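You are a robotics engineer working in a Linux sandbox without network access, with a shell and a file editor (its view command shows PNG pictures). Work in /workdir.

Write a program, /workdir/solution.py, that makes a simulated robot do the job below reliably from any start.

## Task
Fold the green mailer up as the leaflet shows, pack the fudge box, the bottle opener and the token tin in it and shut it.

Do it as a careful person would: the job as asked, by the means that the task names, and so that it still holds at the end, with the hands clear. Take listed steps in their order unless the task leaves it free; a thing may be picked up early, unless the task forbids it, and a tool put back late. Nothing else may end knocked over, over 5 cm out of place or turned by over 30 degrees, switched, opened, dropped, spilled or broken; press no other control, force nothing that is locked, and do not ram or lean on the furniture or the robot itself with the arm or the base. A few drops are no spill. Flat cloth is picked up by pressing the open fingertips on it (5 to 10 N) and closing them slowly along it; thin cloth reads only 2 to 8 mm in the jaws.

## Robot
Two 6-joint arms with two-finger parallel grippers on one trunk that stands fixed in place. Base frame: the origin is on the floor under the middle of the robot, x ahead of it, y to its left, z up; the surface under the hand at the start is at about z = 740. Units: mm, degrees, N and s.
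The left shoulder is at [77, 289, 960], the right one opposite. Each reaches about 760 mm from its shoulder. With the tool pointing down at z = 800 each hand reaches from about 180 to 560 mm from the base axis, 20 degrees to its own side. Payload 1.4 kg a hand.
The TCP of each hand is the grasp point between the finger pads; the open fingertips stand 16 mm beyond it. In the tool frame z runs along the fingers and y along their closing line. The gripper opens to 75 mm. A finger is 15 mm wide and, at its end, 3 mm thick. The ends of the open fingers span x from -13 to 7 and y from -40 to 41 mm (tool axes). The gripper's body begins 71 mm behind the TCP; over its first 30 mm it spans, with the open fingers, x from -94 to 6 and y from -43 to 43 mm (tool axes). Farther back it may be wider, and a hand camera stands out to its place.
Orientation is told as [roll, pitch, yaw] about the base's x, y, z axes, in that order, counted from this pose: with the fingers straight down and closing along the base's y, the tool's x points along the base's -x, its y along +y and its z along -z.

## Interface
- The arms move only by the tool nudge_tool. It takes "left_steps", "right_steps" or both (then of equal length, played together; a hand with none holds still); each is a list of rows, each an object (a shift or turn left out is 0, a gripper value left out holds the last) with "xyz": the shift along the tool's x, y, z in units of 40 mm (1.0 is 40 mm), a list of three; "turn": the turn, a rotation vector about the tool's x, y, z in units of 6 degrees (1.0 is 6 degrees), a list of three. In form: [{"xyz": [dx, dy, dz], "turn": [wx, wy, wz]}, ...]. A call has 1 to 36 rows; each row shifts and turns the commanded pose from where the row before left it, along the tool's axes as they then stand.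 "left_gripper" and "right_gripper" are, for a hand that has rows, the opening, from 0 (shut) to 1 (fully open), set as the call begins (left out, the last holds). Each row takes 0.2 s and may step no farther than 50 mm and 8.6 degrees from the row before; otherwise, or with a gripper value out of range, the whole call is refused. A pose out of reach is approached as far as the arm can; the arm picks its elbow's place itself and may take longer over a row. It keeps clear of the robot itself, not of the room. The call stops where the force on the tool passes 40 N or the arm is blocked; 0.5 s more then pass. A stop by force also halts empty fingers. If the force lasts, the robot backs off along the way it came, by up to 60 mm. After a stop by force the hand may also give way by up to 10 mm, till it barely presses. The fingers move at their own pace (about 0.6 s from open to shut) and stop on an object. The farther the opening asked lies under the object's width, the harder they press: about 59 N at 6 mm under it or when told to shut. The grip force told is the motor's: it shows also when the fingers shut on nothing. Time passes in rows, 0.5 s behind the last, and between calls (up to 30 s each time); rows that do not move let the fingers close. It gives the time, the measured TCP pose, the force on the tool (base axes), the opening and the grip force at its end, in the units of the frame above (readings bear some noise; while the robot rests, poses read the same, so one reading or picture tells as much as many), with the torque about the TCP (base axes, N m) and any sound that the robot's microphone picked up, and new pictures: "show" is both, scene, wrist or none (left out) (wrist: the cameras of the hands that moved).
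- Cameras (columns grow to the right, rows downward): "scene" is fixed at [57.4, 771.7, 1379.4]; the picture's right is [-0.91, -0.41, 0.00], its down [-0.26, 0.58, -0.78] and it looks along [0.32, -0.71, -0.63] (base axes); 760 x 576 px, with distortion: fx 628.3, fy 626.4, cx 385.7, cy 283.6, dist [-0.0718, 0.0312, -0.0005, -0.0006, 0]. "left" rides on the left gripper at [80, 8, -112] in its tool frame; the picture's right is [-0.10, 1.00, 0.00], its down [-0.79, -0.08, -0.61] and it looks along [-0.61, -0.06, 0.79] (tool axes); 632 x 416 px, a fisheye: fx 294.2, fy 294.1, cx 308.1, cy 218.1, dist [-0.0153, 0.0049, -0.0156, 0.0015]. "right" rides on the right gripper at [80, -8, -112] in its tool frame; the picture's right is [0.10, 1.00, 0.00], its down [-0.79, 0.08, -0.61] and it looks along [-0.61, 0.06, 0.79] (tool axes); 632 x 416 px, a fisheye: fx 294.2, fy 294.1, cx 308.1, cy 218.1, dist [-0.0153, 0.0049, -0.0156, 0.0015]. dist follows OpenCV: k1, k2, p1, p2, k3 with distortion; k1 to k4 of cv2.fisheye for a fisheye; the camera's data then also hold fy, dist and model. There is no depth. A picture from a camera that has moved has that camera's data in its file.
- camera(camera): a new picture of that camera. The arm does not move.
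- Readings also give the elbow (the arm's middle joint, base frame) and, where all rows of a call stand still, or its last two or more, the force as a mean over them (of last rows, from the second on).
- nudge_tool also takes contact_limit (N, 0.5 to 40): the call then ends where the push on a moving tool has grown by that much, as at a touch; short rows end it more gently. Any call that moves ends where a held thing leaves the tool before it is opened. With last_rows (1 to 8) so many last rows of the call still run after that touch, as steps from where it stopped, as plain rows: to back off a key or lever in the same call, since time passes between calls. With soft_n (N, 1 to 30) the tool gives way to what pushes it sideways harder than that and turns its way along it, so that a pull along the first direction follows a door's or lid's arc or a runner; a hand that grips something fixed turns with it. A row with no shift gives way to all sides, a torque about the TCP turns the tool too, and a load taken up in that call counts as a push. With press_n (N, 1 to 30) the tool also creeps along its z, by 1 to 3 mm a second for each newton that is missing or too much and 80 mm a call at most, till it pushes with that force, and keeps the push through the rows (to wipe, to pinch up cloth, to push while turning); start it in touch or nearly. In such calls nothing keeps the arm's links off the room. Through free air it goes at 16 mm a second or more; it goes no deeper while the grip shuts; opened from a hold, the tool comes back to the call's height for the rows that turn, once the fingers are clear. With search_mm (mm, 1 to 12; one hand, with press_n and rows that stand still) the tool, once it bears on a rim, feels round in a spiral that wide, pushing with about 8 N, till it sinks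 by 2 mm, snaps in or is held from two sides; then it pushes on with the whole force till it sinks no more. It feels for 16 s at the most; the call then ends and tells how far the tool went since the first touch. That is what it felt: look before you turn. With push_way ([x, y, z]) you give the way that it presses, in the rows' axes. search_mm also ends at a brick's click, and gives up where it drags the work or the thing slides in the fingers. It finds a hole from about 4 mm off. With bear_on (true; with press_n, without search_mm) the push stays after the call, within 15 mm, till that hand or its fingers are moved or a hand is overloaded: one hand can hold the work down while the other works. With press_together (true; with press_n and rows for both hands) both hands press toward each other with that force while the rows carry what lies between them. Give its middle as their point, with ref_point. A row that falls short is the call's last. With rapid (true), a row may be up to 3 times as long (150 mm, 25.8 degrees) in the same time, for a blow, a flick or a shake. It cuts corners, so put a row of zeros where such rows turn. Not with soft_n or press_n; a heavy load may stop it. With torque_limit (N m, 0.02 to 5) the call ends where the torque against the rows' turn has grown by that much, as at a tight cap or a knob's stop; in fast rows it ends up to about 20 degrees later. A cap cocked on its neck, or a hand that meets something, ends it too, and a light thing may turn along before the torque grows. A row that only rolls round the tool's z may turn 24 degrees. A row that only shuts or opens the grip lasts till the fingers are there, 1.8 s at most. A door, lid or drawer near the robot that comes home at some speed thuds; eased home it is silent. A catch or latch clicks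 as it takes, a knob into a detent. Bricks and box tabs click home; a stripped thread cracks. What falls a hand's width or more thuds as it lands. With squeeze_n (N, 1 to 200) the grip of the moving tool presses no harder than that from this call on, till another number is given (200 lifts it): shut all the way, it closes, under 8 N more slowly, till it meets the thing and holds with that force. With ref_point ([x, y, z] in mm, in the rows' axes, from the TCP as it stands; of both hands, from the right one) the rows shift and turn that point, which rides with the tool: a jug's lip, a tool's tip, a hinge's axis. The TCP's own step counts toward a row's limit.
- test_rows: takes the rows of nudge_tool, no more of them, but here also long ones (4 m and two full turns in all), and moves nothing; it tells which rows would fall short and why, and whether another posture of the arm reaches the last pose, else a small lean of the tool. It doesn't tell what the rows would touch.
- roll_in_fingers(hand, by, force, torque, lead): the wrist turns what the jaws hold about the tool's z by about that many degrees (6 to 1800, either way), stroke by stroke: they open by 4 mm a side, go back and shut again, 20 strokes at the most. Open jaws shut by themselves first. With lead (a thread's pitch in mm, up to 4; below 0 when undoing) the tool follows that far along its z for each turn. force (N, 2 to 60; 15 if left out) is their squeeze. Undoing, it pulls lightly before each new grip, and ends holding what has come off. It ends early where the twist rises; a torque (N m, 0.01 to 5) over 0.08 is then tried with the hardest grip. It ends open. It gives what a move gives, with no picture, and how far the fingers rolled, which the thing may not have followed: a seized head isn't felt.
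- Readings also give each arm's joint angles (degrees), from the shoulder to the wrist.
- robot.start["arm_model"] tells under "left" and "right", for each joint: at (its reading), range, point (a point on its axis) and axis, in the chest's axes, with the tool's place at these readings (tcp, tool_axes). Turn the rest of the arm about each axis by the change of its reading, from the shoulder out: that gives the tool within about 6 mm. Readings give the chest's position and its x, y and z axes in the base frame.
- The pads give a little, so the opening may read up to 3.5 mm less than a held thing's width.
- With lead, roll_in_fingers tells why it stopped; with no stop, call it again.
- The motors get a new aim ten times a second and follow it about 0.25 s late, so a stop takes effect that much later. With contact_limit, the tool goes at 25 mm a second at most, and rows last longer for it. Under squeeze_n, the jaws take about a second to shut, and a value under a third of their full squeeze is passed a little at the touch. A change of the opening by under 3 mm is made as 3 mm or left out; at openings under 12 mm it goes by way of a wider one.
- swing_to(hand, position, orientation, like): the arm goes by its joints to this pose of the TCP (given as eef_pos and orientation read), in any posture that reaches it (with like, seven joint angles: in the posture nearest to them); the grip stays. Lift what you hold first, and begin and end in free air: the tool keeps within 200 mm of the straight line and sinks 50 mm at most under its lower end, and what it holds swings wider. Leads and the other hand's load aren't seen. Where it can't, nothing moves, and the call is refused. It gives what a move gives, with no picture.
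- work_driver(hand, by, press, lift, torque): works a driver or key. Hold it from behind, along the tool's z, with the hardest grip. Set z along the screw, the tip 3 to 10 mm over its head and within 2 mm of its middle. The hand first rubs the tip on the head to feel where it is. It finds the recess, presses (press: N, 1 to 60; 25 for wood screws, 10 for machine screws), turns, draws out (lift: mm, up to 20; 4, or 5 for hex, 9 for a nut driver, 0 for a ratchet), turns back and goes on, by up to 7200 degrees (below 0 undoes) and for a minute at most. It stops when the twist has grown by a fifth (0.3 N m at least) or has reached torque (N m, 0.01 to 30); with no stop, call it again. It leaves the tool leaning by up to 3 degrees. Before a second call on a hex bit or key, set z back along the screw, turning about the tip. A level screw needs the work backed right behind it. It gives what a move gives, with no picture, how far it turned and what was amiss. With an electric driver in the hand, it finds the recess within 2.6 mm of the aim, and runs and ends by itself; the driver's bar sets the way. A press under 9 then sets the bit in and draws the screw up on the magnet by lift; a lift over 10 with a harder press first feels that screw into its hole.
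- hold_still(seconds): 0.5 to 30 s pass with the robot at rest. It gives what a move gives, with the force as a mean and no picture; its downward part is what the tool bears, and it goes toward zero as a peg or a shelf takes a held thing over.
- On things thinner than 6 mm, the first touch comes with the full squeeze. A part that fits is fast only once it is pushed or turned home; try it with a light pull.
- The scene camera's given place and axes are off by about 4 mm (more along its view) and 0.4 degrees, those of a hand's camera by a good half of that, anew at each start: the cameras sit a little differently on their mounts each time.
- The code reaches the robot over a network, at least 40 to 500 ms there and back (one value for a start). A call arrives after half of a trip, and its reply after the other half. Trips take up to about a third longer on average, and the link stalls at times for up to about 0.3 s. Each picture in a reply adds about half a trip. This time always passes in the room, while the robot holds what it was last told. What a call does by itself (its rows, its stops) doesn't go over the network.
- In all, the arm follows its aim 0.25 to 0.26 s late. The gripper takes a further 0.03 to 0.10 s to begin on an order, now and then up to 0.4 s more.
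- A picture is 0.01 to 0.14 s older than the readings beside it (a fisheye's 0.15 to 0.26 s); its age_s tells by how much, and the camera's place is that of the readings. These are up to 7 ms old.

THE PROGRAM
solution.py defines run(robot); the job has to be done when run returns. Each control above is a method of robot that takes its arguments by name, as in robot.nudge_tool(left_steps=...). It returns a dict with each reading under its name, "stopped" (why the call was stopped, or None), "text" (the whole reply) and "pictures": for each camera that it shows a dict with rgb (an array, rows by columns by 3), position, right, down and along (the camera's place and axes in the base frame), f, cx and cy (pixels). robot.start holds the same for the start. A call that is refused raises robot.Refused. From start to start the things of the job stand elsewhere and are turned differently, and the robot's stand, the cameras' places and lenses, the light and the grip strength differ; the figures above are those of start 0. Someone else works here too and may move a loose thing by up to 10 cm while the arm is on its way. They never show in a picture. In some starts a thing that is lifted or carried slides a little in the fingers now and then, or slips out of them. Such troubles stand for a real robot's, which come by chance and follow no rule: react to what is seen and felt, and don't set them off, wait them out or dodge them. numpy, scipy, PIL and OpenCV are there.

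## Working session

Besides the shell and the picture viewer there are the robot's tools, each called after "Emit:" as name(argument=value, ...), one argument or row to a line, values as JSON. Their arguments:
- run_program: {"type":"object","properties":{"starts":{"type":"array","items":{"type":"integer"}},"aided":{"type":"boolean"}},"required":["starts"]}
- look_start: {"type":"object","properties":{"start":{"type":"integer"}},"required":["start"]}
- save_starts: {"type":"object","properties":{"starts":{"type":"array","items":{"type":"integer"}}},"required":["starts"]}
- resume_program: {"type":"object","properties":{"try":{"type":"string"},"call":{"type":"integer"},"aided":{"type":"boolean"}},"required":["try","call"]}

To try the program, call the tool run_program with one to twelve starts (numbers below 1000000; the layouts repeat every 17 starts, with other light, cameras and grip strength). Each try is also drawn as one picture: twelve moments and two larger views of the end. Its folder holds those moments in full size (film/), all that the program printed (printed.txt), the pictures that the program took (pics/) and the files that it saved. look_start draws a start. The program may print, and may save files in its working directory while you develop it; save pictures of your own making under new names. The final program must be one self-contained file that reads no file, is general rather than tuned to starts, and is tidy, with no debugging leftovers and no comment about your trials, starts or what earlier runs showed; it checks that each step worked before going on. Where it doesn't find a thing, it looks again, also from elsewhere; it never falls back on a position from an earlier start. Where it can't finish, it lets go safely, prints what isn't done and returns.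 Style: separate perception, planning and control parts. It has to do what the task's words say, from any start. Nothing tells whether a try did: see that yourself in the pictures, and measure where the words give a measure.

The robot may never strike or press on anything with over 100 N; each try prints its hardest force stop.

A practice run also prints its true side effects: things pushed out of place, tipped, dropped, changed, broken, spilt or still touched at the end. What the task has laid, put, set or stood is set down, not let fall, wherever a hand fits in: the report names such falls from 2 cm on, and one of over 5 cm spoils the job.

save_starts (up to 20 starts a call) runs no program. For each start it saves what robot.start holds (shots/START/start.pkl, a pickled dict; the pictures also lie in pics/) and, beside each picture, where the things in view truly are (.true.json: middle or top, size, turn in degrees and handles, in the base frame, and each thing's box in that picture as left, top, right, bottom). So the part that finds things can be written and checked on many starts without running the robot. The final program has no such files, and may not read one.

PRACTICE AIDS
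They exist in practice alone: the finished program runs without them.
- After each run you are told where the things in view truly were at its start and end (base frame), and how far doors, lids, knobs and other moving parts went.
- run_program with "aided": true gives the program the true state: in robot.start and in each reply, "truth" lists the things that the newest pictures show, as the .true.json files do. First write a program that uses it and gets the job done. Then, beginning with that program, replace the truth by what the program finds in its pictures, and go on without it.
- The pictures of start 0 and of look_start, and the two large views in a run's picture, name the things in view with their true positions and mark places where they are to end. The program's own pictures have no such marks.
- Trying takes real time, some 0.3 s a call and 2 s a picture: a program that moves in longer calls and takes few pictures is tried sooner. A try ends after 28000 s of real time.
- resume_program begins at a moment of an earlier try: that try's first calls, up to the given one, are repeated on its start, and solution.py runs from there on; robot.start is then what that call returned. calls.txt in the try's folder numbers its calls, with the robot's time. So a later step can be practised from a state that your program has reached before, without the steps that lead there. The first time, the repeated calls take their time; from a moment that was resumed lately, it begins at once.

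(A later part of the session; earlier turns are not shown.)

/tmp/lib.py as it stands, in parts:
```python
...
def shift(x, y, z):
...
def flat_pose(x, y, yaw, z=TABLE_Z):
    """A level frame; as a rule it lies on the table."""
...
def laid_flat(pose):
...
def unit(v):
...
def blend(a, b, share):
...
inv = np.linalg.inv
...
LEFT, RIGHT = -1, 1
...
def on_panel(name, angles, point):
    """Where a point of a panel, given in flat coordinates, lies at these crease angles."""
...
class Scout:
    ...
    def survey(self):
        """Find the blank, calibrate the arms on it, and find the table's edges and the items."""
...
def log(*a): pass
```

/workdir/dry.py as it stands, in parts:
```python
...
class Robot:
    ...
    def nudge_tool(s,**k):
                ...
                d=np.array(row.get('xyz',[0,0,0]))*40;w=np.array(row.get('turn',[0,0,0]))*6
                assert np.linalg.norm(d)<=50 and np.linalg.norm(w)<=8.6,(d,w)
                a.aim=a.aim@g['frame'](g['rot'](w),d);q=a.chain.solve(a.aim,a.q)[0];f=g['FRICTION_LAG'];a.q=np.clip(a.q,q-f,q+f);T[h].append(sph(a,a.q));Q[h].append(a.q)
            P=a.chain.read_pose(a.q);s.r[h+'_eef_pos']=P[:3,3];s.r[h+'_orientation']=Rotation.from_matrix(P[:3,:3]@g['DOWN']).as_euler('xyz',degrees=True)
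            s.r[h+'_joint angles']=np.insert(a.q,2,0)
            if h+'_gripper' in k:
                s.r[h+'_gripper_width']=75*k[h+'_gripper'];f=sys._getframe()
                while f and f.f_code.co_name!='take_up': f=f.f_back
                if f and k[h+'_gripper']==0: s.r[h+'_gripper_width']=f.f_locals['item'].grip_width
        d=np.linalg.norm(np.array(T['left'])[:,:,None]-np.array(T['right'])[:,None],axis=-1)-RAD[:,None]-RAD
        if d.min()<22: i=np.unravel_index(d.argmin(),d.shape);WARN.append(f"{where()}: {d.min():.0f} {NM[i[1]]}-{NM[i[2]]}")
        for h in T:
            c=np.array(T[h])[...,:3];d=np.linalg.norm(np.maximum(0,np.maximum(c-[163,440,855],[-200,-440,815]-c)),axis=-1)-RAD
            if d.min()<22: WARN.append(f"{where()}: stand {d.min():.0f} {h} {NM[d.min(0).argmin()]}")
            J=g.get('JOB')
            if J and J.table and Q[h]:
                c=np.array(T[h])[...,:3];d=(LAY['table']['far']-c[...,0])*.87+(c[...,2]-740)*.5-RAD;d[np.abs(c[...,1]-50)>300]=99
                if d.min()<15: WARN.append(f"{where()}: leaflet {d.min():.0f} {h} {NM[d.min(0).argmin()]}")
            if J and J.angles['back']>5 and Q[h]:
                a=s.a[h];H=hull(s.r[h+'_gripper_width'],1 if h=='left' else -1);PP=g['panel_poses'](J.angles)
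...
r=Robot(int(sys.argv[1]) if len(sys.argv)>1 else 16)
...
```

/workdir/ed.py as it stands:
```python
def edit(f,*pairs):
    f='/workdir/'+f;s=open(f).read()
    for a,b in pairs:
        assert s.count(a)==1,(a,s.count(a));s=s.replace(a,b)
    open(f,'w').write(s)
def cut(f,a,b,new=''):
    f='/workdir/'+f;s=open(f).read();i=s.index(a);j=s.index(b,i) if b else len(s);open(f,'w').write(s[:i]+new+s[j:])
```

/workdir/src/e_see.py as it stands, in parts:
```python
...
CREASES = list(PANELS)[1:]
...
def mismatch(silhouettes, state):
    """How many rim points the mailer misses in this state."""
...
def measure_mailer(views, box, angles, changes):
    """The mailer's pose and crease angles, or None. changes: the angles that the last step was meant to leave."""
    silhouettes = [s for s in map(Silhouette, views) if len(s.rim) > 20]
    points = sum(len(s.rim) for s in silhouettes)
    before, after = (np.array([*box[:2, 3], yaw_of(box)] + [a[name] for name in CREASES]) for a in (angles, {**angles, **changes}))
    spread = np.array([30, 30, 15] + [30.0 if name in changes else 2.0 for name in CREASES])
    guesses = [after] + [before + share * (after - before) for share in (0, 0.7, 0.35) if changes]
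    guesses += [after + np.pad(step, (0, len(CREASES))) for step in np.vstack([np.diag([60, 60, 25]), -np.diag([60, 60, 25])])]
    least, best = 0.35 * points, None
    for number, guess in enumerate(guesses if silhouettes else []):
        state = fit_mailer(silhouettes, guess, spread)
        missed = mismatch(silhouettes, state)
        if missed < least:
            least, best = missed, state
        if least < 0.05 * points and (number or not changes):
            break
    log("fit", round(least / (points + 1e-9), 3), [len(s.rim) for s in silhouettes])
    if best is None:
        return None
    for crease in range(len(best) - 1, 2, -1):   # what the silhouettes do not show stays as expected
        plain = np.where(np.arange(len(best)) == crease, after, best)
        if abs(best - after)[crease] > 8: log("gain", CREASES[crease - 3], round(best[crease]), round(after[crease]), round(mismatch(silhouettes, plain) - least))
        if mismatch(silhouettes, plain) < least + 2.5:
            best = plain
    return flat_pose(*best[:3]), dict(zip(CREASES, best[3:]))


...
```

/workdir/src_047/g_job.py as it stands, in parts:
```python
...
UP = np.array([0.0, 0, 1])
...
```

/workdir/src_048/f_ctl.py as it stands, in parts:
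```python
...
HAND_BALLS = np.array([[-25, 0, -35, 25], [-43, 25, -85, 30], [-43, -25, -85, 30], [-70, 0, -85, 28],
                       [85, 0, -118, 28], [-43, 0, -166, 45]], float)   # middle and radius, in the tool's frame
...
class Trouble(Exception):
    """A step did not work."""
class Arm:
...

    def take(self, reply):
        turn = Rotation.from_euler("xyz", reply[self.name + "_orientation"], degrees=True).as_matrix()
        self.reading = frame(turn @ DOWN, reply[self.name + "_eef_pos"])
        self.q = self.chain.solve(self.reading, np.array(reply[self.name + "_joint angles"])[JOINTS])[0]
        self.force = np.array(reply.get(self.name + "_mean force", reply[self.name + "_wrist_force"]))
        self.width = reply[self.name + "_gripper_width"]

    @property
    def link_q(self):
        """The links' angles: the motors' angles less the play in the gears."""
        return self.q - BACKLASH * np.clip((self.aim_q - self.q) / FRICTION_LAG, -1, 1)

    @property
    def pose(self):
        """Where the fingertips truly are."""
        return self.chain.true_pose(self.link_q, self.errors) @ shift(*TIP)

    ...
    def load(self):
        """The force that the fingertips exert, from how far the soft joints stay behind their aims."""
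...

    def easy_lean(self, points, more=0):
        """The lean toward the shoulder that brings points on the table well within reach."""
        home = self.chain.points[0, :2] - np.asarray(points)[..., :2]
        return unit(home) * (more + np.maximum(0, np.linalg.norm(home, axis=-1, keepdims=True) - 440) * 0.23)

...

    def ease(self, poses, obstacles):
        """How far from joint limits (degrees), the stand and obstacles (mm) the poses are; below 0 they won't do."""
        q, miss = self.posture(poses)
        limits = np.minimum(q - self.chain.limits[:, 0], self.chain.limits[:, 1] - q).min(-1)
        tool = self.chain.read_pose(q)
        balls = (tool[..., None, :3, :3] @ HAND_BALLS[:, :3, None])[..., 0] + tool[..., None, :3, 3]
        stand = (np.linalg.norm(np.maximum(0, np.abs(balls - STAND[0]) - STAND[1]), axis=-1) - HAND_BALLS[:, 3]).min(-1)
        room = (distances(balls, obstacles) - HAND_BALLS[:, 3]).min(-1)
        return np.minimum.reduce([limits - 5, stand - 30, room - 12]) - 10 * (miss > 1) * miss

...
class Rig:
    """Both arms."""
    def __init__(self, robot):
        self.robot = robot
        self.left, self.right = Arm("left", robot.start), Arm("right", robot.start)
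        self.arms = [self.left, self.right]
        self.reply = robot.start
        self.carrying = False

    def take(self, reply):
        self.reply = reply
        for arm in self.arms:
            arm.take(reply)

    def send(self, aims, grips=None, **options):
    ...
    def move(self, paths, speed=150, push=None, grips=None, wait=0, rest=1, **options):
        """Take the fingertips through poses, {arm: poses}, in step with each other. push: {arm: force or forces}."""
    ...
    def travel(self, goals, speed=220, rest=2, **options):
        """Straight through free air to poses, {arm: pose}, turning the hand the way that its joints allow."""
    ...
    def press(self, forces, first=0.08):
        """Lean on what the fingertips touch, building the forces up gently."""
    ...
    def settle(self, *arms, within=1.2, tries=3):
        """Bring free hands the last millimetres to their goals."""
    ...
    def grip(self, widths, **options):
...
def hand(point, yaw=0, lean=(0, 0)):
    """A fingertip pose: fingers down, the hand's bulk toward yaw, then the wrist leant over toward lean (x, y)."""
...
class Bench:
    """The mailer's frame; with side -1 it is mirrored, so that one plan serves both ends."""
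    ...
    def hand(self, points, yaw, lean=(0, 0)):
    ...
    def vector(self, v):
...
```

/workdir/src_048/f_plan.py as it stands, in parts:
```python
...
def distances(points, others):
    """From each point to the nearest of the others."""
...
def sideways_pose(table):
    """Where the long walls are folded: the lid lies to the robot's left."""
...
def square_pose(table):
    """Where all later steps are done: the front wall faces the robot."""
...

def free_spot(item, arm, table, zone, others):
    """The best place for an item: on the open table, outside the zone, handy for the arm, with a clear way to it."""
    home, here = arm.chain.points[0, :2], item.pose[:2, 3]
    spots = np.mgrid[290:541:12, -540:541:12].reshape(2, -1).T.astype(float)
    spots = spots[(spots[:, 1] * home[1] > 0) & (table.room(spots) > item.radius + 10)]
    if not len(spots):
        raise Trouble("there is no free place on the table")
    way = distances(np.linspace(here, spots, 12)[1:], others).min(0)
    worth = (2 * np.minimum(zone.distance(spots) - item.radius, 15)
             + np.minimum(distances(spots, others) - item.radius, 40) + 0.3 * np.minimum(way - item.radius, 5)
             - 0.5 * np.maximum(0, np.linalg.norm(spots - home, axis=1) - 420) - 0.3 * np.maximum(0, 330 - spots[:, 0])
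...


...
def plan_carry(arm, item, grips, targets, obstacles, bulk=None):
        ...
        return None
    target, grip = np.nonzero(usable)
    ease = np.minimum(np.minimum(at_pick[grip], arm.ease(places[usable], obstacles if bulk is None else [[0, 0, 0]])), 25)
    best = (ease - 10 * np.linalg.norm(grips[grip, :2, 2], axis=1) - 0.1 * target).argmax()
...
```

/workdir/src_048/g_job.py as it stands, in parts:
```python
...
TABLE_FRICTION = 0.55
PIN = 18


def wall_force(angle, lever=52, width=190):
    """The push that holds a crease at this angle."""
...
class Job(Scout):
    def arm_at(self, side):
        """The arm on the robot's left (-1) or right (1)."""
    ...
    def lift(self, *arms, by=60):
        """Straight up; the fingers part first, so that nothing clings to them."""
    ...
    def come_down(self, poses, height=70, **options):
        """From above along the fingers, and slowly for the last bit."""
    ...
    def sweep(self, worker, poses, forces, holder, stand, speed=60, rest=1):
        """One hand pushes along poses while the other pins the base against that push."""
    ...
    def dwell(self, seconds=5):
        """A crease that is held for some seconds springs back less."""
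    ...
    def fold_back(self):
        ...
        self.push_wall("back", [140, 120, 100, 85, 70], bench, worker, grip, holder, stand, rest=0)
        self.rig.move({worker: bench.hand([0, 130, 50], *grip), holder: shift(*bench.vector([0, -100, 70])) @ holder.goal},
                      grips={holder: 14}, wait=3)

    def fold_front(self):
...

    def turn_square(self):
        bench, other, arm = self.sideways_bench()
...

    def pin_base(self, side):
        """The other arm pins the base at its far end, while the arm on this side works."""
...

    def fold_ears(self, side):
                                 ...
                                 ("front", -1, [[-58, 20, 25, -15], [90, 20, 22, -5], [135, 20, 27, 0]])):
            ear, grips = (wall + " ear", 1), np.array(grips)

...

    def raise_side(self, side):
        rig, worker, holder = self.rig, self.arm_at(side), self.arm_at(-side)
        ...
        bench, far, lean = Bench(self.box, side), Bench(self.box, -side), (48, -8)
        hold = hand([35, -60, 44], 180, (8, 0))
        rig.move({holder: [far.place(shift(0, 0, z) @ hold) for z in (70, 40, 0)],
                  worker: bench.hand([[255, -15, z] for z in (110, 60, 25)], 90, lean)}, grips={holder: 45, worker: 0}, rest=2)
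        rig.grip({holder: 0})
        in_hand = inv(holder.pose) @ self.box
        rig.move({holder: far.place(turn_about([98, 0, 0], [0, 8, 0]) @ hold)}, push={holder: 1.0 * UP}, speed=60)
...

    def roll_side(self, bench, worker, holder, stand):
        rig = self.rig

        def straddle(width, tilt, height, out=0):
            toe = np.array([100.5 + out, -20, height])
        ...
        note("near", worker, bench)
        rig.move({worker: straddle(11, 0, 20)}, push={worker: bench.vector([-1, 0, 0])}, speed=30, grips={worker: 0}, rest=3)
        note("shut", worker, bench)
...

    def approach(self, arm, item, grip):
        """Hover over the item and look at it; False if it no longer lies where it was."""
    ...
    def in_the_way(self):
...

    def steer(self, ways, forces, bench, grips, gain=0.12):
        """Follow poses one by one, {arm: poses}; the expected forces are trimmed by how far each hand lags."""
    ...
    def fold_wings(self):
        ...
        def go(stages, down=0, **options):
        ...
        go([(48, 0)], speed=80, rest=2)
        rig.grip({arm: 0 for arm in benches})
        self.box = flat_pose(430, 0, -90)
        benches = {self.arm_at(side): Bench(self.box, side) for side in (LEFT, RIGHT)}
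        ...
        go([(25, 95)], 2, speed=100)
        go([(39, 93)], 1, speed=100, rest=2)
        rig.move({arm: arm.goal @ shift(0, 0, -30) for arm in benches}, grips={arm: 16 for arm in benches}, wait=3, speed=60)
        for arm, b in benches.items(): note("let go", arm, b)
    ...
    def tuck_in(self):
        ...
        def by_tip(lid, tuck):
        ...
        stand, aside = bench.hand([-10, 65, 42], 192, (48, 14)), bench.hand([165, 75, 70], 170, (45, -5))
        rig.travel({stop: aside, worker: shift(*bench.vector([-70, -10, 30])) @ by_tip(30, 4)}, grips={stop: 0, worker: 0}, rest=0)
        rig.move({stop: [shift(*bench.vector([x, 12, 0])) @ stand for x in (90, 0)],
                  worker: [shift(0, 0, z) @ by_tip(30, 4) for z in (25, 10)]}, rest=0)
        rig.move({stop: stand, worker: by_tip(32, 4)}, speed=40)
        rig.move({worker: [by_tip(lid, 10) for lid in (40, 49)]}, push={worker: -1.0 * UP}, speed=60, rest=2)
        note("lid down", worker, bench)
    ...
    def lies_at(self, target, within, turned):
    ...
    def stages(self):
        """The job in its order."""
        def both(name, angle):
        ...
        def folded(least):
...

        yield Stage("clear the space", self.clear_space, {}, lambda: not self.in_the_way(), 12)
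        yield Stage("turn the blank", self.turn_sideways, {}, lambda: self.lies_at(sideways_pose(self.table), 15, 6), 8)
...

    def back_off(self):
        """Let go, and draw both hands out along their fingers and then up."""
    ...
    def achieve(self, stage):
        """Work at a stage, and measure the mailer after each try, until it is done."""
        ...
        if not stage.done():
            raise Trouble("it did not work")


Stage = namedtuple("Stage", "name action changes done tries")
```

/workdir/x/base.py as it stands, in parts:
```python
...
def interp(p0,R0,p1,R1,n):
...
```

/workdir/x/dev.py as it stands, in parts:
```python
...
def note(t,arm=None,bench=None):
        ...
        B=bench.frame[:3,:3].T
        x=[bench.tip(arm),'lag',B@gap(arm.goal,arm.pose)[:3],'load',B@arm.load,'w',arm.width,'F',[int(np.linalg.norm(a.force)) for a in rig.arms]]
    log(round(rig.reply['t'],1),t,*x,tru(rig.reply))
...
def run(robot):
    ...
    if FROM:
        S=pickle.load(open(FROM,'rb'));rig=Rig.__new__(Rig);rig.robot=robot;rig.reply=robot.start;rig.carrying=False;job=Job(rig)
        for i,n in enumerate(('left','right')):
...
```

```bash
cd /workdir; python3 - <<'E'
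from ed import *
edit('src/e_see.py',('''        if abs(best - after)[crease] > 8: log("gain", CREASES[crease - 3], round(best[crease]), round(after[crease]), round(mismatch(silhouettes, plain) - least))
        if mismatch(silhouettes, plain) < least + 2.5:
''','''        if mismatch(silhouettes, plain) < least + 2.5 + 0.15 * abs(best - after)[crease]:
'''))
edit('src/f_ctl.py',('''        self.carrying = False

    def take(self, reply):
        self.reply = reply
''','''        self.carrying = False
        self.clicks = 0

    def take(self, reply):
        self.reply = reply
        self.clicks += str(reply.get("heard")).count("click")
'''))
cut('src/f_ctl.py','    @property\n    def load(self)','    def easy_lean')
edit('x/dev.py',(",'load',B@arm.load",""),("rig.carrying=False;","rig.carrying=False;rig.clicks=0;"))
edit('src/f_plan.py',('''def free_spot(''','''def plan_turn(arm, box, target):
    """Fingertip poses that hold the front wall and lead the mailer toward a target, as far as one grip reaches."""
    boxes = blend(box, target, np.linspace(0, 1, 13))
    ways = np.array([boxes @ hand([along, -61, 42], yaw, (0, -2)) for along in (35, -35) for yaw in (0, 180)])
    ease = np.minimum.accumulate(arm.ease(ways), axis=1)
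    best = np.clip(ease, 0, 25).sum(1) + 1000 * (ease > 0).sum(1)
    if best.max() < 2000:
        raise Trouble("the front wall is out of reach")
    return ways[best.argmax(), ease[best.argmax()] > 0]


def free_spot('''),("obstacles if bulk is None else [[0, 0, 0]]","obstacles if bulk is None else None"))
edit('src/f_ctl.py',("def ease(self, poses, obstacles):","def ease(self, poses, obstacles=None):"),
("        room = (distances(balls, obstacles) - HAND_BALLS[:, 3]).min(-1)\n","        room = limits + 99 if obstacles is None else (distances(balls, obstacles) - HAND_BALLS[:, 3]).min(-1)\n"))
edit('src/g_job.py',('''        self.rig.move({worker: bench.hand([0, 130, 50], *grip), holder: shift(*bench.vector([0, -100, 70])) @ holder.goal},
                      grips={holder: 14}, wait=3)
''','''        self.rig.move({worker: bench.hand([0, 130, 50], *grip), holder: shift(0, 0, 25) @ holder.goal}, grips={holder: 14}, wait=4, speed=60)
        self.rig.move({holder: shift(*bench.vector([0, -100, 50])) @ holder.goal})
'''))
cut('src/g_job.py','    def turn_square(self):','    def pin_base(','''    def grip_card(self, *arms, **options):
        self.rig.grip(dict.fromkeys(arms, 0), **options)
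        if not all(1 < arm.width < 5 for arm in arms):
            raise Trouble("the fingers missed the card")

    def turn_square(self):
        """Take the mailer by its front wall and turn it on toward its square pose."""
        rig, arm = self.rig, self.rig.right
        way = plan_turn(arm, self.box, square_pose(self.table))
        rig.travel({arm: shift(0, 0, 130) @ way[0]}, grips={arm: 50}, rest=0)
        rig.move({arm: [shift(0, 0, 40) @ way[0], way[0]]}, speed=120, rest=2)
        self.grip_card(arm)
        note("gripped", arm, Bench(self.box))
        in_hand = inv(arm.pose) @ self.box
        rig.move({arm: way}, speed=120, rest=2)
        self.box = laid_flat(arm.pose @ in_hand)
        rig.grip({arm: 40})
        self.lift(arm, by=90)

''')
cut('src/g_job.py','            ear, grips = (wall + " ear", 1)','    def raise_side(','''            if self.angles[wall + " ear", side] > 55:
                continue
            ear, grips = (wall + " ear", 1), np.array(grips)

            def tip(angle, lever=33):
                return on_panel(ear, {wall: 88, ear: angle}, [95 + lever, way * 74, -6])

            def pose(angle, lever=33):
                yaw, *lean = [np.interp(angle, grips[:, 0], column) for column in grips.T[1:]]
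                return bench.hand(tip(angle, lever), yaw, lean)

            start = pose(-60, 44)
            self.sweep(worker, [shift(*bench.vector(v)) @ start for v in ([75, -35 * way, 45], [45, 0, 15], [0, 0, 0])], 0, holder, stand, 140, 0)
            angles = [-30, 0, 22, 45, 68, 90, 112, 133]
            forces = bench.vector([wall_force(a + 25, 40, 36) * unit((tip(a + 1) - tip(a - 1)) * [1, 1, 0]) for a in angles])
            self.steer({worker: [pose(a) for a in angles], holder: [stand] * len(angles)},
                       {worker: forces, holder: -forces - PIN * UP}, bench)
            self.dwell(3)
            back = [pose(a) for a in (110, 80, 45)]
            self.sweep(worker, back + [shift(*bench.vector([55, -25 * way, 45])) @ back[-1]], 0, holder, stand, 130, 0)
            note("let go", worker, bench)
        self.lift(holder, by=110)

    def right_back_wall(self, side):
        """Pinch a back ear and draw it down to the floor and a little up again; that stands its wall upright."""
        rig, arm, bench = self.rig, self.arm_at(side), Bench(self.box, side)
        hold = bench.hand([97, 24, 33], 90, (0, -44))
        rig.travel({arm: shift(*bench.vector([20, -60, 80])) @ hold}, grips={arm: 40}, rest=0)
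        self.come_down({arm: hold}, 45)
        self.grip_card(arm, squeeze_n=8)
        note("ear held", arm, bench)
        rig.move({arm: shift(*bench.vector([-2, -6, -7])) @ hold}, push={arm: bench.vector([0, -1, -3])}, speed=30)
        rig.press({arm: bench.vector([0, -1.5, -7])}, 0.6)
        note("ear down", arm, bench)
        rig.move({arm: shift(*bench.vector([0, 2, 2.4])) @ arm.pose}, rest=2)
        rig.settle(arm)
        note("ear up", arm, bench)
        rig.move({arm: [arm.goal @ shift(0, 0, -60), shift(*bench.vector([100, -70, 80])) @ hold]}, grips={arm: 36}, wait=4, squeeze_n=200)
        note("ear free", arm, bench)

''')
edit('src/g_job.py',('''        hold = hand([35, -60, 44], 180, (8, 0))
''','''        hold = hand([35, -61, 44], 180, (8, -2))
        if self.angles["back"] < 86.5 and self.angles["outer", side] < 15:
            self.right_back_wall(side)
'''),('''        rig.grip({holder: 0})
        in_hand''','''        self.grip_card(holder)
        in_hand'''),
('def steer(self, ways, forces, bench, grips, gain=0.12):','def steer(self, ways, forces, bench, grips=None, gain=0.12):'),
('''        rig.grip({arm: 0 for arm in benches})
        self.box = flat_pose(430, 0, -90)''','''        self.grip_card(*benches)
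        self.box = CLOSING_POSE'''),
('''        go([(39, 93)], 1, speed=100, rest=2)
        rig.move({arm: arm.goal @ shift(0, 0, -30) for''','''        go([(37, 93)], 1, speed=100)
        go([(48, 92)], 1, speed=80, rest=2)
        rig.move({arm: arm.goal @ shift(0, 0, -45) for'''),
('''PIN = 18
''','''PIN = 18
CLOSING_POSE = flat_pose(430, 0, -90)
'''),
('''        rig.travel({stop: aside, worker: shift(*bench.vector([-70, -10, 30])) @ by_tip(30, 4)}, grips={stop: 0, worker: 0}, rest=0)
        rig.move({stop: [shift(*bench.vector([x, 12, 0])) @ stand for x in (90, 0)],
                  worker: [shift(0, 0, z) @ by_tip(30, 4) for z in (25, 10)]}, rest=0)
        rig.move({stop: stand, worker: by_tip(32, 4)}, speed=40)
        rig.move({worker: [by_tip(lid, 10) for lid in (40, 49)]}, push''','''        lid, tuck = self.angles["lid"], min(self.angles["tuck"], 10)
        rig.travel({stop: aside, worker: shift(*bench.vector([-70, -10, 30])) @ by_tip(lid - 2, tuck)}, grips={stop: 0, worker: 0}, rest=0)
        rig.move({stop: [shift(*bench.vector([x, 12, 0])) @ stand for x in (90, 0)],
                  worker: [shift(0, 0, z) @ by_tip(lid - 2, tuck) for z in (25, 10)]}, rest=0)
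        rig.move({stop: stand, worker: by_tip(lid, tuck)}, speed=40)
        rig.move({worker: [by_tip(a, 10) for a in (lid / 2 + 24, 49)]}, push'''),
)
cut('src/g_job.py','        rig.move({worker: straddle(11, 0, 20)}, push','    def approach(','''        for attempt in range(3):
            if attempt:
                self.lift(worker, by=22)
                rig.move({worker: [straddle(11, 0, z) for z in (85, 20)]}, grips={worker: 40}, speed=80)
            rig.move({worker: straddle(11, 0, 20)}, push={worker: bench.vector([-1, 0, 0])}, speed=30, grips={worker: 0}, rest=3)
            note("shut", worker, bench)
            rig.move({worker: straddle(11, -5, 18)}, push={worker: -8 * UP}, speed=30, grips={worker: 0}, squeeze_n=16)
            note("tilt", worker, bench)
            rig.move({worker: straddle(11, -3, 9)}, push={worker: -18 * UP}, speed=15)
            note("dragged", worker, bench)
            rig.move({worker: straddle(11, 0, 18)}, grips={worker: 45}, rest=3, squeeze_n=200)
            note("open", worker, bench)
            rig.move({worker: straddle(11, 5, 85)})
            self.come_down({worker: bench.hand([92, -15, 65], 50, (14, -16))}, 22, grips={worker: 0})
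            rig.press({worker: -20 * UP})
            note("pressed", worker, bench)
            if rig.clicks > clicks:
                break
        else:
            print("The tabs of a side wall were not heard to lock.")
        self.lift(worker, holder, by=100)

''')
edit('src/g_job.py',('''    def roll_side(self, bench, worker, holder, stand):
        rig = self.rig
''','''    def roll_side(self, bench, worker, holder, stand):
        """The open fingers stand the outer wall up and roll the rest over it; then they squeeze and press till the tabs click."""
        rig, clicks = self.rig, self.rig.clicks
'''))
cut('src/g_job.py','        yield Stage("clear the space"','    def back_off(','''        def sideways(within, turned):
            return Stage("turn the blank", self.turn_sideways, {}, lambda: self.lies_at(sideways_pose(self.table), within, turned), 8)

        def square(within, turned):
            return Stage("turn the mailer", self.turn_square, {"front": 88}, lambda: self.lies_at(square_pose(self.table), within, turned), 5)

        still_sideways, still_square = sideways(35, 14), square(30, 10)
        yield Stage("clear the space", self.clear_space, {}, lambda: not self.in_the_way(), 12)
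        yield sideways(15, 6)
        yield Stage("loosen the front wall", self.loosen_front, {"front": 20}, folded({"front": 10}), 6, still_sideways)
        yield Stage("loosen the tuck", self.loosen_tuck, {"tuck": 21}, folded({"tuck": 10}), 6, still_sideways)
        yield Stage("raise the back wall", self.fold_back, {"back": 91, "lid": -6, "tuck": 18, **both("back ear", -40)},
                    folded({"back": 82}), 3, still_sideways)
        yield Stage("raise the front wall", self.fold_front, {"front": 90, **both("front ear", -29)}, folded({"front": 82}), 3)
        yield square(20, 6)
        for side, hand_name in ((LEFT, "left"), (RIGHT, "right")):
            ears = [("back ear", side), ("front ear", side)]
            yield Stage(f"fold the {hand_name} ears", partial(self.fold_ears, side), {**dict.fromkeys(ears, 80), "back": 84, "front": 84},
                        folded(dict.fromkeys(ears, 55)), 3, still_square)
        for side, hand_name in ((RIGHT, "right"), (LEFT, "left")):
            rolled = {("outer", side): 90, ("top", side): 93, ("inner", side): 87, ("back ear", side): 89, ("front ear", side): 89,
                      "back": 88, "front": 88}
            yield Stage(f"roll the {hand_name} side", partial(self.raise_side, side), rolled,
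                        folded({("outer", side): 80, ("top", side): 60}), 3, still_square)
        for item in self.items:
            yield Stage(f"pack the {item.name}", partial(self.pack, item), {}, partial(self.is_packed, item), 8, still_square)
        yield Stage("crease the lid", self.crease_lid, {"lid": 53, "tuck": 20, **both("wing", -11)}, folded({"lid": 38}), 3, still_square)
        yield Stage("fold the wings", self.fold_wings, {"lid": 44, "tuck": 4, **both("wing", 87)}, folded(both("wing", 72)), 3)
        yield Stage("tuck the lid in", self.tuck_in, {"lid": 91, "tuck": 88}, folded({"lid": 75, "tuck": 75}), 3)
        yield Stage("shut the lid", self.shut_lid, {"lid": 91}, folded({"lid": 86}), 3)

''')
edit('src/g_job.py',('''                return
            try:
''','''                return
            if stage.first:
                self.achieve(stage.first)
            try:
'''),('''            raise Trouble("it did not work")''','''            raise Trouble(f"it did not work to {stage.name}")'''),
('''Stage = namedtuple("Stage", "name action changes done tries")''','''# changes: the crease angles that the action is meant to leave; first: a stage that has to hold before each try
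Stage = namedtuple("Stage", "name action changes done tries first", defaults=[None])


def run(robot):
    job = Job(Rig(robot))
    to_do = list(job.stages())
    try:
        job.survey()
        while to_do:
            job.achieve(to_do[0])
            to_do.pop(0)
        print("The mailer is folded, packed and shut.")
    except (Trouble, robot.Refused) as trouble:
        job.back_off()
        print(f"Stopped: {trouble}. Not done: {', '.join(stage.name for stage in to_do)}.")'''))
edit('dry.py',("""                if f and k[h+'_gripper']==0: s.r[h+'_gripper_width']=f.f_locals['item'].grip_width
""","""                if f and k[h+'_gripper']==0: s.r[h+'_gripper_width']=f.f_locals['item'].grip_width
                if 'grip_card' in [x.name for x in traceback.extract_stack()]: s.r[h+'_gripper_width']=2.5
                s.r['heard']='click'
"""))
E
./mk -16 0 99; cat dryall
```

```text
failed 06 turn the mailer it did not work to turn the mailer
dry ok 130 calls 292 s

#!/bin/bash
export OMP_NUM_THREADS=1
printf "%s\n" "$@" | xargs -P2 -I{} sh -c 'python3 dry.py {} > /tmp/d{}.txt 2>&1'
for n in "$@"; do echo "## $n $(grep -E '^(aside|TROUBLE)' /tmp/dry$n/log.txt | sed 's/aside //;s/\.0//g;s/True//;s/False/DRAG/;s/ box//;s/bottle //;s/token //' | tr '\n' ';' | cut -c1-260) turns $(( $(grep -c '^spot \[' /tmp/dry$n/log.txt) / 2 ))"; grep -v "^done" /tmp/d$n.txt | cut -c1-170 | awk -v f=/tmp/seen$$ 'BEGIN{while((getline l<f)>0)s[l]=1} {k=$0; gsub(/[-0-9]+/,"",k); if(!(k in s)||$0~/stand|leaflet|fail|: -?[0-9]+ [a-z0-9]+-/){print; print k>>f}}'; done
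```

```bash
cd /workdir; sed -n '/== 06/,$p' /tmp/dry16/log.txt | cut -c1-160 | head -20
```

```text
== 06 turn the mailer 279.4
TROUBLE the right hand cannot reach [460. -61. 912.]
fit 0.05 [342, 320]
281.7 SEEN [425.0, 0.0] 0.0 front:88 cpu 1.1
TROUBLE the right hand cannot reach [460. -61. 912.]
fit 0.05 [342, 321]
284.0 SEEN [425.0, 0.0] 0.0 front:88 cpu 0.6
TROUBLE the right hand cannot reach [460. -61. 912.]
fit 0.05 [342, 325]
286.3 SEEN [425.0, 0.0] 0.0 front:88 cpu 1.1
TROUBLE the right hand cannot reach [460. -61. 912.]
fit 0.05 [342, 325]
288.6 SEEN [425.0, 0.0] 0.0 front:88 cpu 1.1
TROUBLE the right hand cannot reach [460. -61. 912.]
fit 0.05 [342, 324]
290.9 SEEN [425.0, 0.0] 0.0 front:88 cpu 1.2
FAILED 06 turn the mailer it did not work to turn the mailer
```

```bash
cd /workdir; python3 - <<'E'
from ed import *
edit('src/f_plan.py',('''    ways = np.array([boxes @ hand([along, -61, 42], yaw, (0, -2)) for along in (35, -35) for yaw in (0, 180)])
    ease = np.minimum.accumulate(arm.ease(ways), axis=1)
''','''    ways = np.array([boxes @ hand([along, -61, 42], yaw, (lean, -2)) for along in (35, -35) for yaw in (0, 180) for lean in (0, 10, -10)])
    ease = np.minimum.accumulate(np.minimum(arm.ease(ways), arm.ease(shift(0, 0, 85) @ ways)), axis=1)
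'''))
edit('src/g_job.py',("shift(0, 0, 130) @ way[0]","shift(0, 0, 85) @ way[0]"),("self.lift(arm, by=90)","self.lift(arm, by=80)"))
E
./mk -16 0 99;sed -n '/== 06/,/== 07/p' /tmp/dry16/log.txt | cut -c1-160 | head -20; ./dryall 0 4 12 7 2
```

```text
done 813
dry ok 387 calls 814 s
turn_square:move({arm: way}, speed=120, rest=2) => right lid:cam=0 tuck:cam=4 ('wing', -1):cam=1
pin_base:come_down({holder: stand}, 50) => right tuck:j5m=7 | right tuck:j5m=6
pin_base:press({holder: -PIN * UP}) => right tuck:j5m=6
fold_ears:sweep(worker, [shift(*bench.vector(v)) @ start f => left ('wing', -1):cam=9 | right tuck:j5m=6
fold_ears:steer({worker: [pose(a) for a in angles], holder => right tuck:j5m=6 | left ('wing', -1):body=6 | right ('wing', 1):body=6
fold_ears:sweep(worker, back + [shift(*bench.vector([55, - => right tuck:j5m=6
fold_ears:lift(holder, by=110) => right tuck:j5m=2
put_in:move({arm: box @ shift(0, 0, -1) @ place @ grip} => left lid:finger=9 | right lid:finger=8
put_in:move({arm: box @ above @ grip}, grips={arm: arm. => left lid:finger=6 | right lid:finger=7
crease_lid:move({arm: pose(*stage)}, push={arm: -max(0, sta => right tuck:finger=5 | right tuck:finger=0
go:move({arm: [hold(arm, *stage) for stage in stage => left lid:finger=0 tuck:finger=0 ('wing', -1):finger=7 | right lid:finger=0 tuck:finger=0 ('wing', 1):finger=8 | left lid:finger=3 
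back_off:move({arm: [arm.pose @ shift(0, 0, -z) for z in  => stand 14 left cam | left lid:finger=7 tuck:finger=0 | stand 16 left cam | stand 14 right cam | right lid:finger=6 tuck:finger=0
back_off:move({arm: shift(0, 30 * arm.outward, max(0, 900 => stand 15 left cam | stand 16 left cam | stand 15 right cam
tuck_in:move({stop: [shift(*bench.vector([x, 12, 0])) @  => right lid:finger=9
tuck_in:move({stop: stand, worker: by_tip(lid, tuck)}, s => right lid:finger=0
tuck_in:move({worker: [by_tip(a, 10) for a in (lid / 2 + => left tuck:finger=9
tuck_in:move({worker: by_edge(lid, tuck)}, speed=40) => left tuck:finger=9
push_tuck:steer({worker: [hold(*stage[:2]) for stage in st => left tuck:finger=0 | right lid:finger=0 | left tuck:finger=1 | left tuck:finger=4 | left lid:finger=8 tuck:finger=0 | left lid:fin
tuck_in:move({worker: [by_edge(48, a) for a in (85, 70,  => left tuck:body=0 | right lid:finger=0
tuck_in:move({worker: astride(lid, tuck - 16), stop: ben => right lid:finger=0
tuck_in:move({worker: [shift(0, 0, z) @ worker.goal for  => left lid:finger=0 tuck:finger=0 | right lid:finger=0 ('wing', 1):finger=9

== 06 turn the mailer 279.4
285.1 gripped [35.0, -61.0, 42.0] lag [0.0, 0.0, 0.0] w 2.5 F [0, 1] 
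fit 0.03 [475, 406]
295.7 SEEN [422.7, -1.3] -75.0 front:88 cpu 0.5
304.2 gripped [35.0, -61.0, 42.0] lag [0.0, -0.0, -0.0] w 2.5 F [0, 1] 
fit 0.06 [501, 513]
313.8 SEEN [421.0, -0.1] -90.0 front:88 cpu 1.5
== 07 fold the left ears 313.8
## 0 fudge [338, 480] ;opener [458, -420] ;tin [338, -228] ;TROUBLE the left hand cannot reach [414.  86. 828.]; turns 2
dry ok 385 calls 821 s
pin_base:move({holder: shift(0, 0, 110) @ stand}, grips={ => right tuck:body=10
pin_base:come_down({holder: stand}, 50) => right tuck:j5m=7
pin_base:press({holder: -PIN * UP}) => right tuck:j5m=7
fold_ears:sweep(worker, [shift(*bench.vector(v)) @ start f => left ('wing', -1):cam=9 | right tuck:j5m=7
fold_ears:steer({worker: [pose(a) for a in angles], holder => right tuck:j5m=7 | left ('wing', -1):body=6 | right ('wing', 1):body=7
fold_ears:sweep(worker, back + [shift(*bench.vector([55, - => right tuck:j5m=7
fold_ears:lift(holder, by=110) => right tuck:j5m=3
locate:go_to(lookout) => right tuck:body=10
put_in:move({arm: box @ shift(0, 0, -1) @ place @ grip} => left lid:finger=9 | right lid:finger=9
put_in:move({arm: box @ above @ grip}, grips={arm: arm. => left lid:finger=5 | right lid:finger=9
crease_lid:move({arm: pose(*stage)}, push={arm: -max(0, sta => right tuck:finger=5 | right tuck:finger=0
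go:move({arm: [hold(arm, *stage) for stage in stage => 22 j5m-j5m | left lid:finger=0 tuck:finger=0 ('wing', -1):finger=7 | right lid:finger=0 tuck:finger=0 ('wing', 1):f
back_off:move({arm: [arm.pose @ shift(0, 0, -z) for z in  => stand 13 left cam | left lid:finger=7 tuck:finger=0 | stand 14 left cam | stand 13 right cam | right lid:fing
back_off:move({arm: shift(0, 30 * arm.outward, max(0, 900 => stand 14 left cam | stand 14 right cam
tuck_in:move({stop: [shift(*bench.vector([x, 12, 0])) @  => right lid:finger=9
tuck_in:move({stop: stand, worker: by_tip(lid, tuck)}, s => right lid:finger=0
tuck_in:move({worker: [by_tip(a, 10) for a in (lid / 2 + => left tuck:finger=9
tuck_in:move({worker: by_edge(lid, tuck)}, speed=40) => left tuck:finger=9
push_tuck:steer({worker: [hold(*stage[:2]) for stage in st => left tuck:finger=0 | right lid:finger=0 | left tuck:finger=1 | left tuck:finger=4 | left lid:finger=8 tuck:f
tuck_in:move({worker: [by_edge(48, a) for a in (85, 70,  => left tuck:finger=0 | right lid:finger=0
tuck_in:move({worker: astride(lid, tuck - 16), stop: ben => right lid:finger=0
tuck_in:move({worker: [shift(0, 0, z) @ worker.goal for  => left lid:finger=0 tuck:finger=0 | right lid:finger=0 ('wing', 1):finger=9
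## 4 opener [458, -420] ;fudge [374, 492] ;tin [338, -384] ;TROUBLE the left hand cannot reach [414.  86. 828.]; turns 1
pin_base:move({holder: shift(0, 0, 110) @ stand}, grips={ => right tuck:body=10
pin_base:come_down({holder: stand}, 50) => right tuck:j5m=7
go:move({arm: [hold(arm, *stage) for stage in stage => left lid:finger=0 tuck:finger=0 ('wing', -1):finger=7 | right lid:finger=0 tuck:finger=0 ('wing', 1):finger=8 | lef
back_off:move({arm: [arm.pose @ shift(0, 0, -z) for z in  => stand 14 left cam | left lid:finger=7 tuck:finger=0 | stand 16 left cam | stand 14 right cam | right lid:fing
back_off:move({arm: shift(0, 30 * arm.outward, max(0, 900 => stand 15 left cam | stand 16 left cam | stand 14 right cam
tuck_in:move({stop: stand, worker: by_tip(lid, tuck)}, s => right lid:finger=0
tuck_in:move({worker: [by_edge(48, a) for a in (85, 70,  => left tuck:body=0 | right lid:finger=0
## 12 fudge [410, 492] ;opener [458, -420] ;TROUBLE the left hand cannot reach [414.  86. 828.]; turns 2
pin_base:move({holder: shift(0, 0, 110) @ stand}, grips={ => right tuck:body=10
pin_base:come_down({holder: stand}, 50) => right tuck:j5m=8 | right tuck:j5m=7
back_off:move({arm: [arm.pose @ shift(0, 0, -z) for z in  => stand 14 left cam | left lid:finger=7 tuck:finger=0 | stand 15 left cam | stand 12 right cam | right lid:fing
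back_off:move({arm: shift(0, 30 * arm.outward, max(0, 900 => stand 15 left cam | stand 13 right cam
tuck_in:move({stop: stand, worker: by_tip(lid, tuck)}, s => right lid:finger=0
## 7 tin [422, -384] ;fudge [422, 492] ;opener [470, -264] DRAG;TROUBLE the left hand cannot reach [414.  86. 828.]; turns 1
pin_base:move({holder: shift(0, 0, 110) @ stand}, grips={ => right tuck:body=10
pin_base:come_down({holder: stand}, 50) => right tuck:j5m=8 | right tuck:j5m=7
back_off:move({arm: [arm.pose @ shift(0, 0, -z) for z in  => stand 14 left cam | left lid:finger=7 tuck:finger=0 | stand 16 left cam | stand 15 right cam | right lid:fing
back_off:move({arm: shift(0, 30 * arm.outward, max(0, 900 => stand 14 left cam | stand 16 left cam | stand 15 right cam
tuck_in:move({stop: stand, worker: by_tip(lid, tuck)}, s => right lid:finger=0
## 2 opener [458, -420] ;fudge [422, 492] ;tin [338, -384] ;TROUBLE the left hand cannot reach [414.  86. 828.]; turns 3
pin_base:move({holder: shift(0, 0, 110) @ stand}, grips={ => right tuck:body=9
pin_base:come_down({holder: stand}, 50) => right tuck:j5m=8 | right tuck:j5m=7
back_off:move({arm: [arm.pose @ shift(0, 0, -z) for z in  => stand 15 left cam | left lid:finger=7 tuck:finger=0 | stand 17 left cam | stand 14 right cam | right lid:fing
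back_off:move({arm: shift(0, 30 * arm.outward, max(0, 900 => stand 16 left cam | stand 17 left cam | stand 15 right cam
tuck_in:move({stop: stand, worker: by_tip(lid, tuck)}, s => right lid:finger=0
push_tuck:steer({worker: [hold(*stage[:2]) for stage in st => left tuck:finger=0 | right lid:finger=0 | left tuck:finger=1 | left tuck:body=0 | left tuck:finger=4 | left 
```

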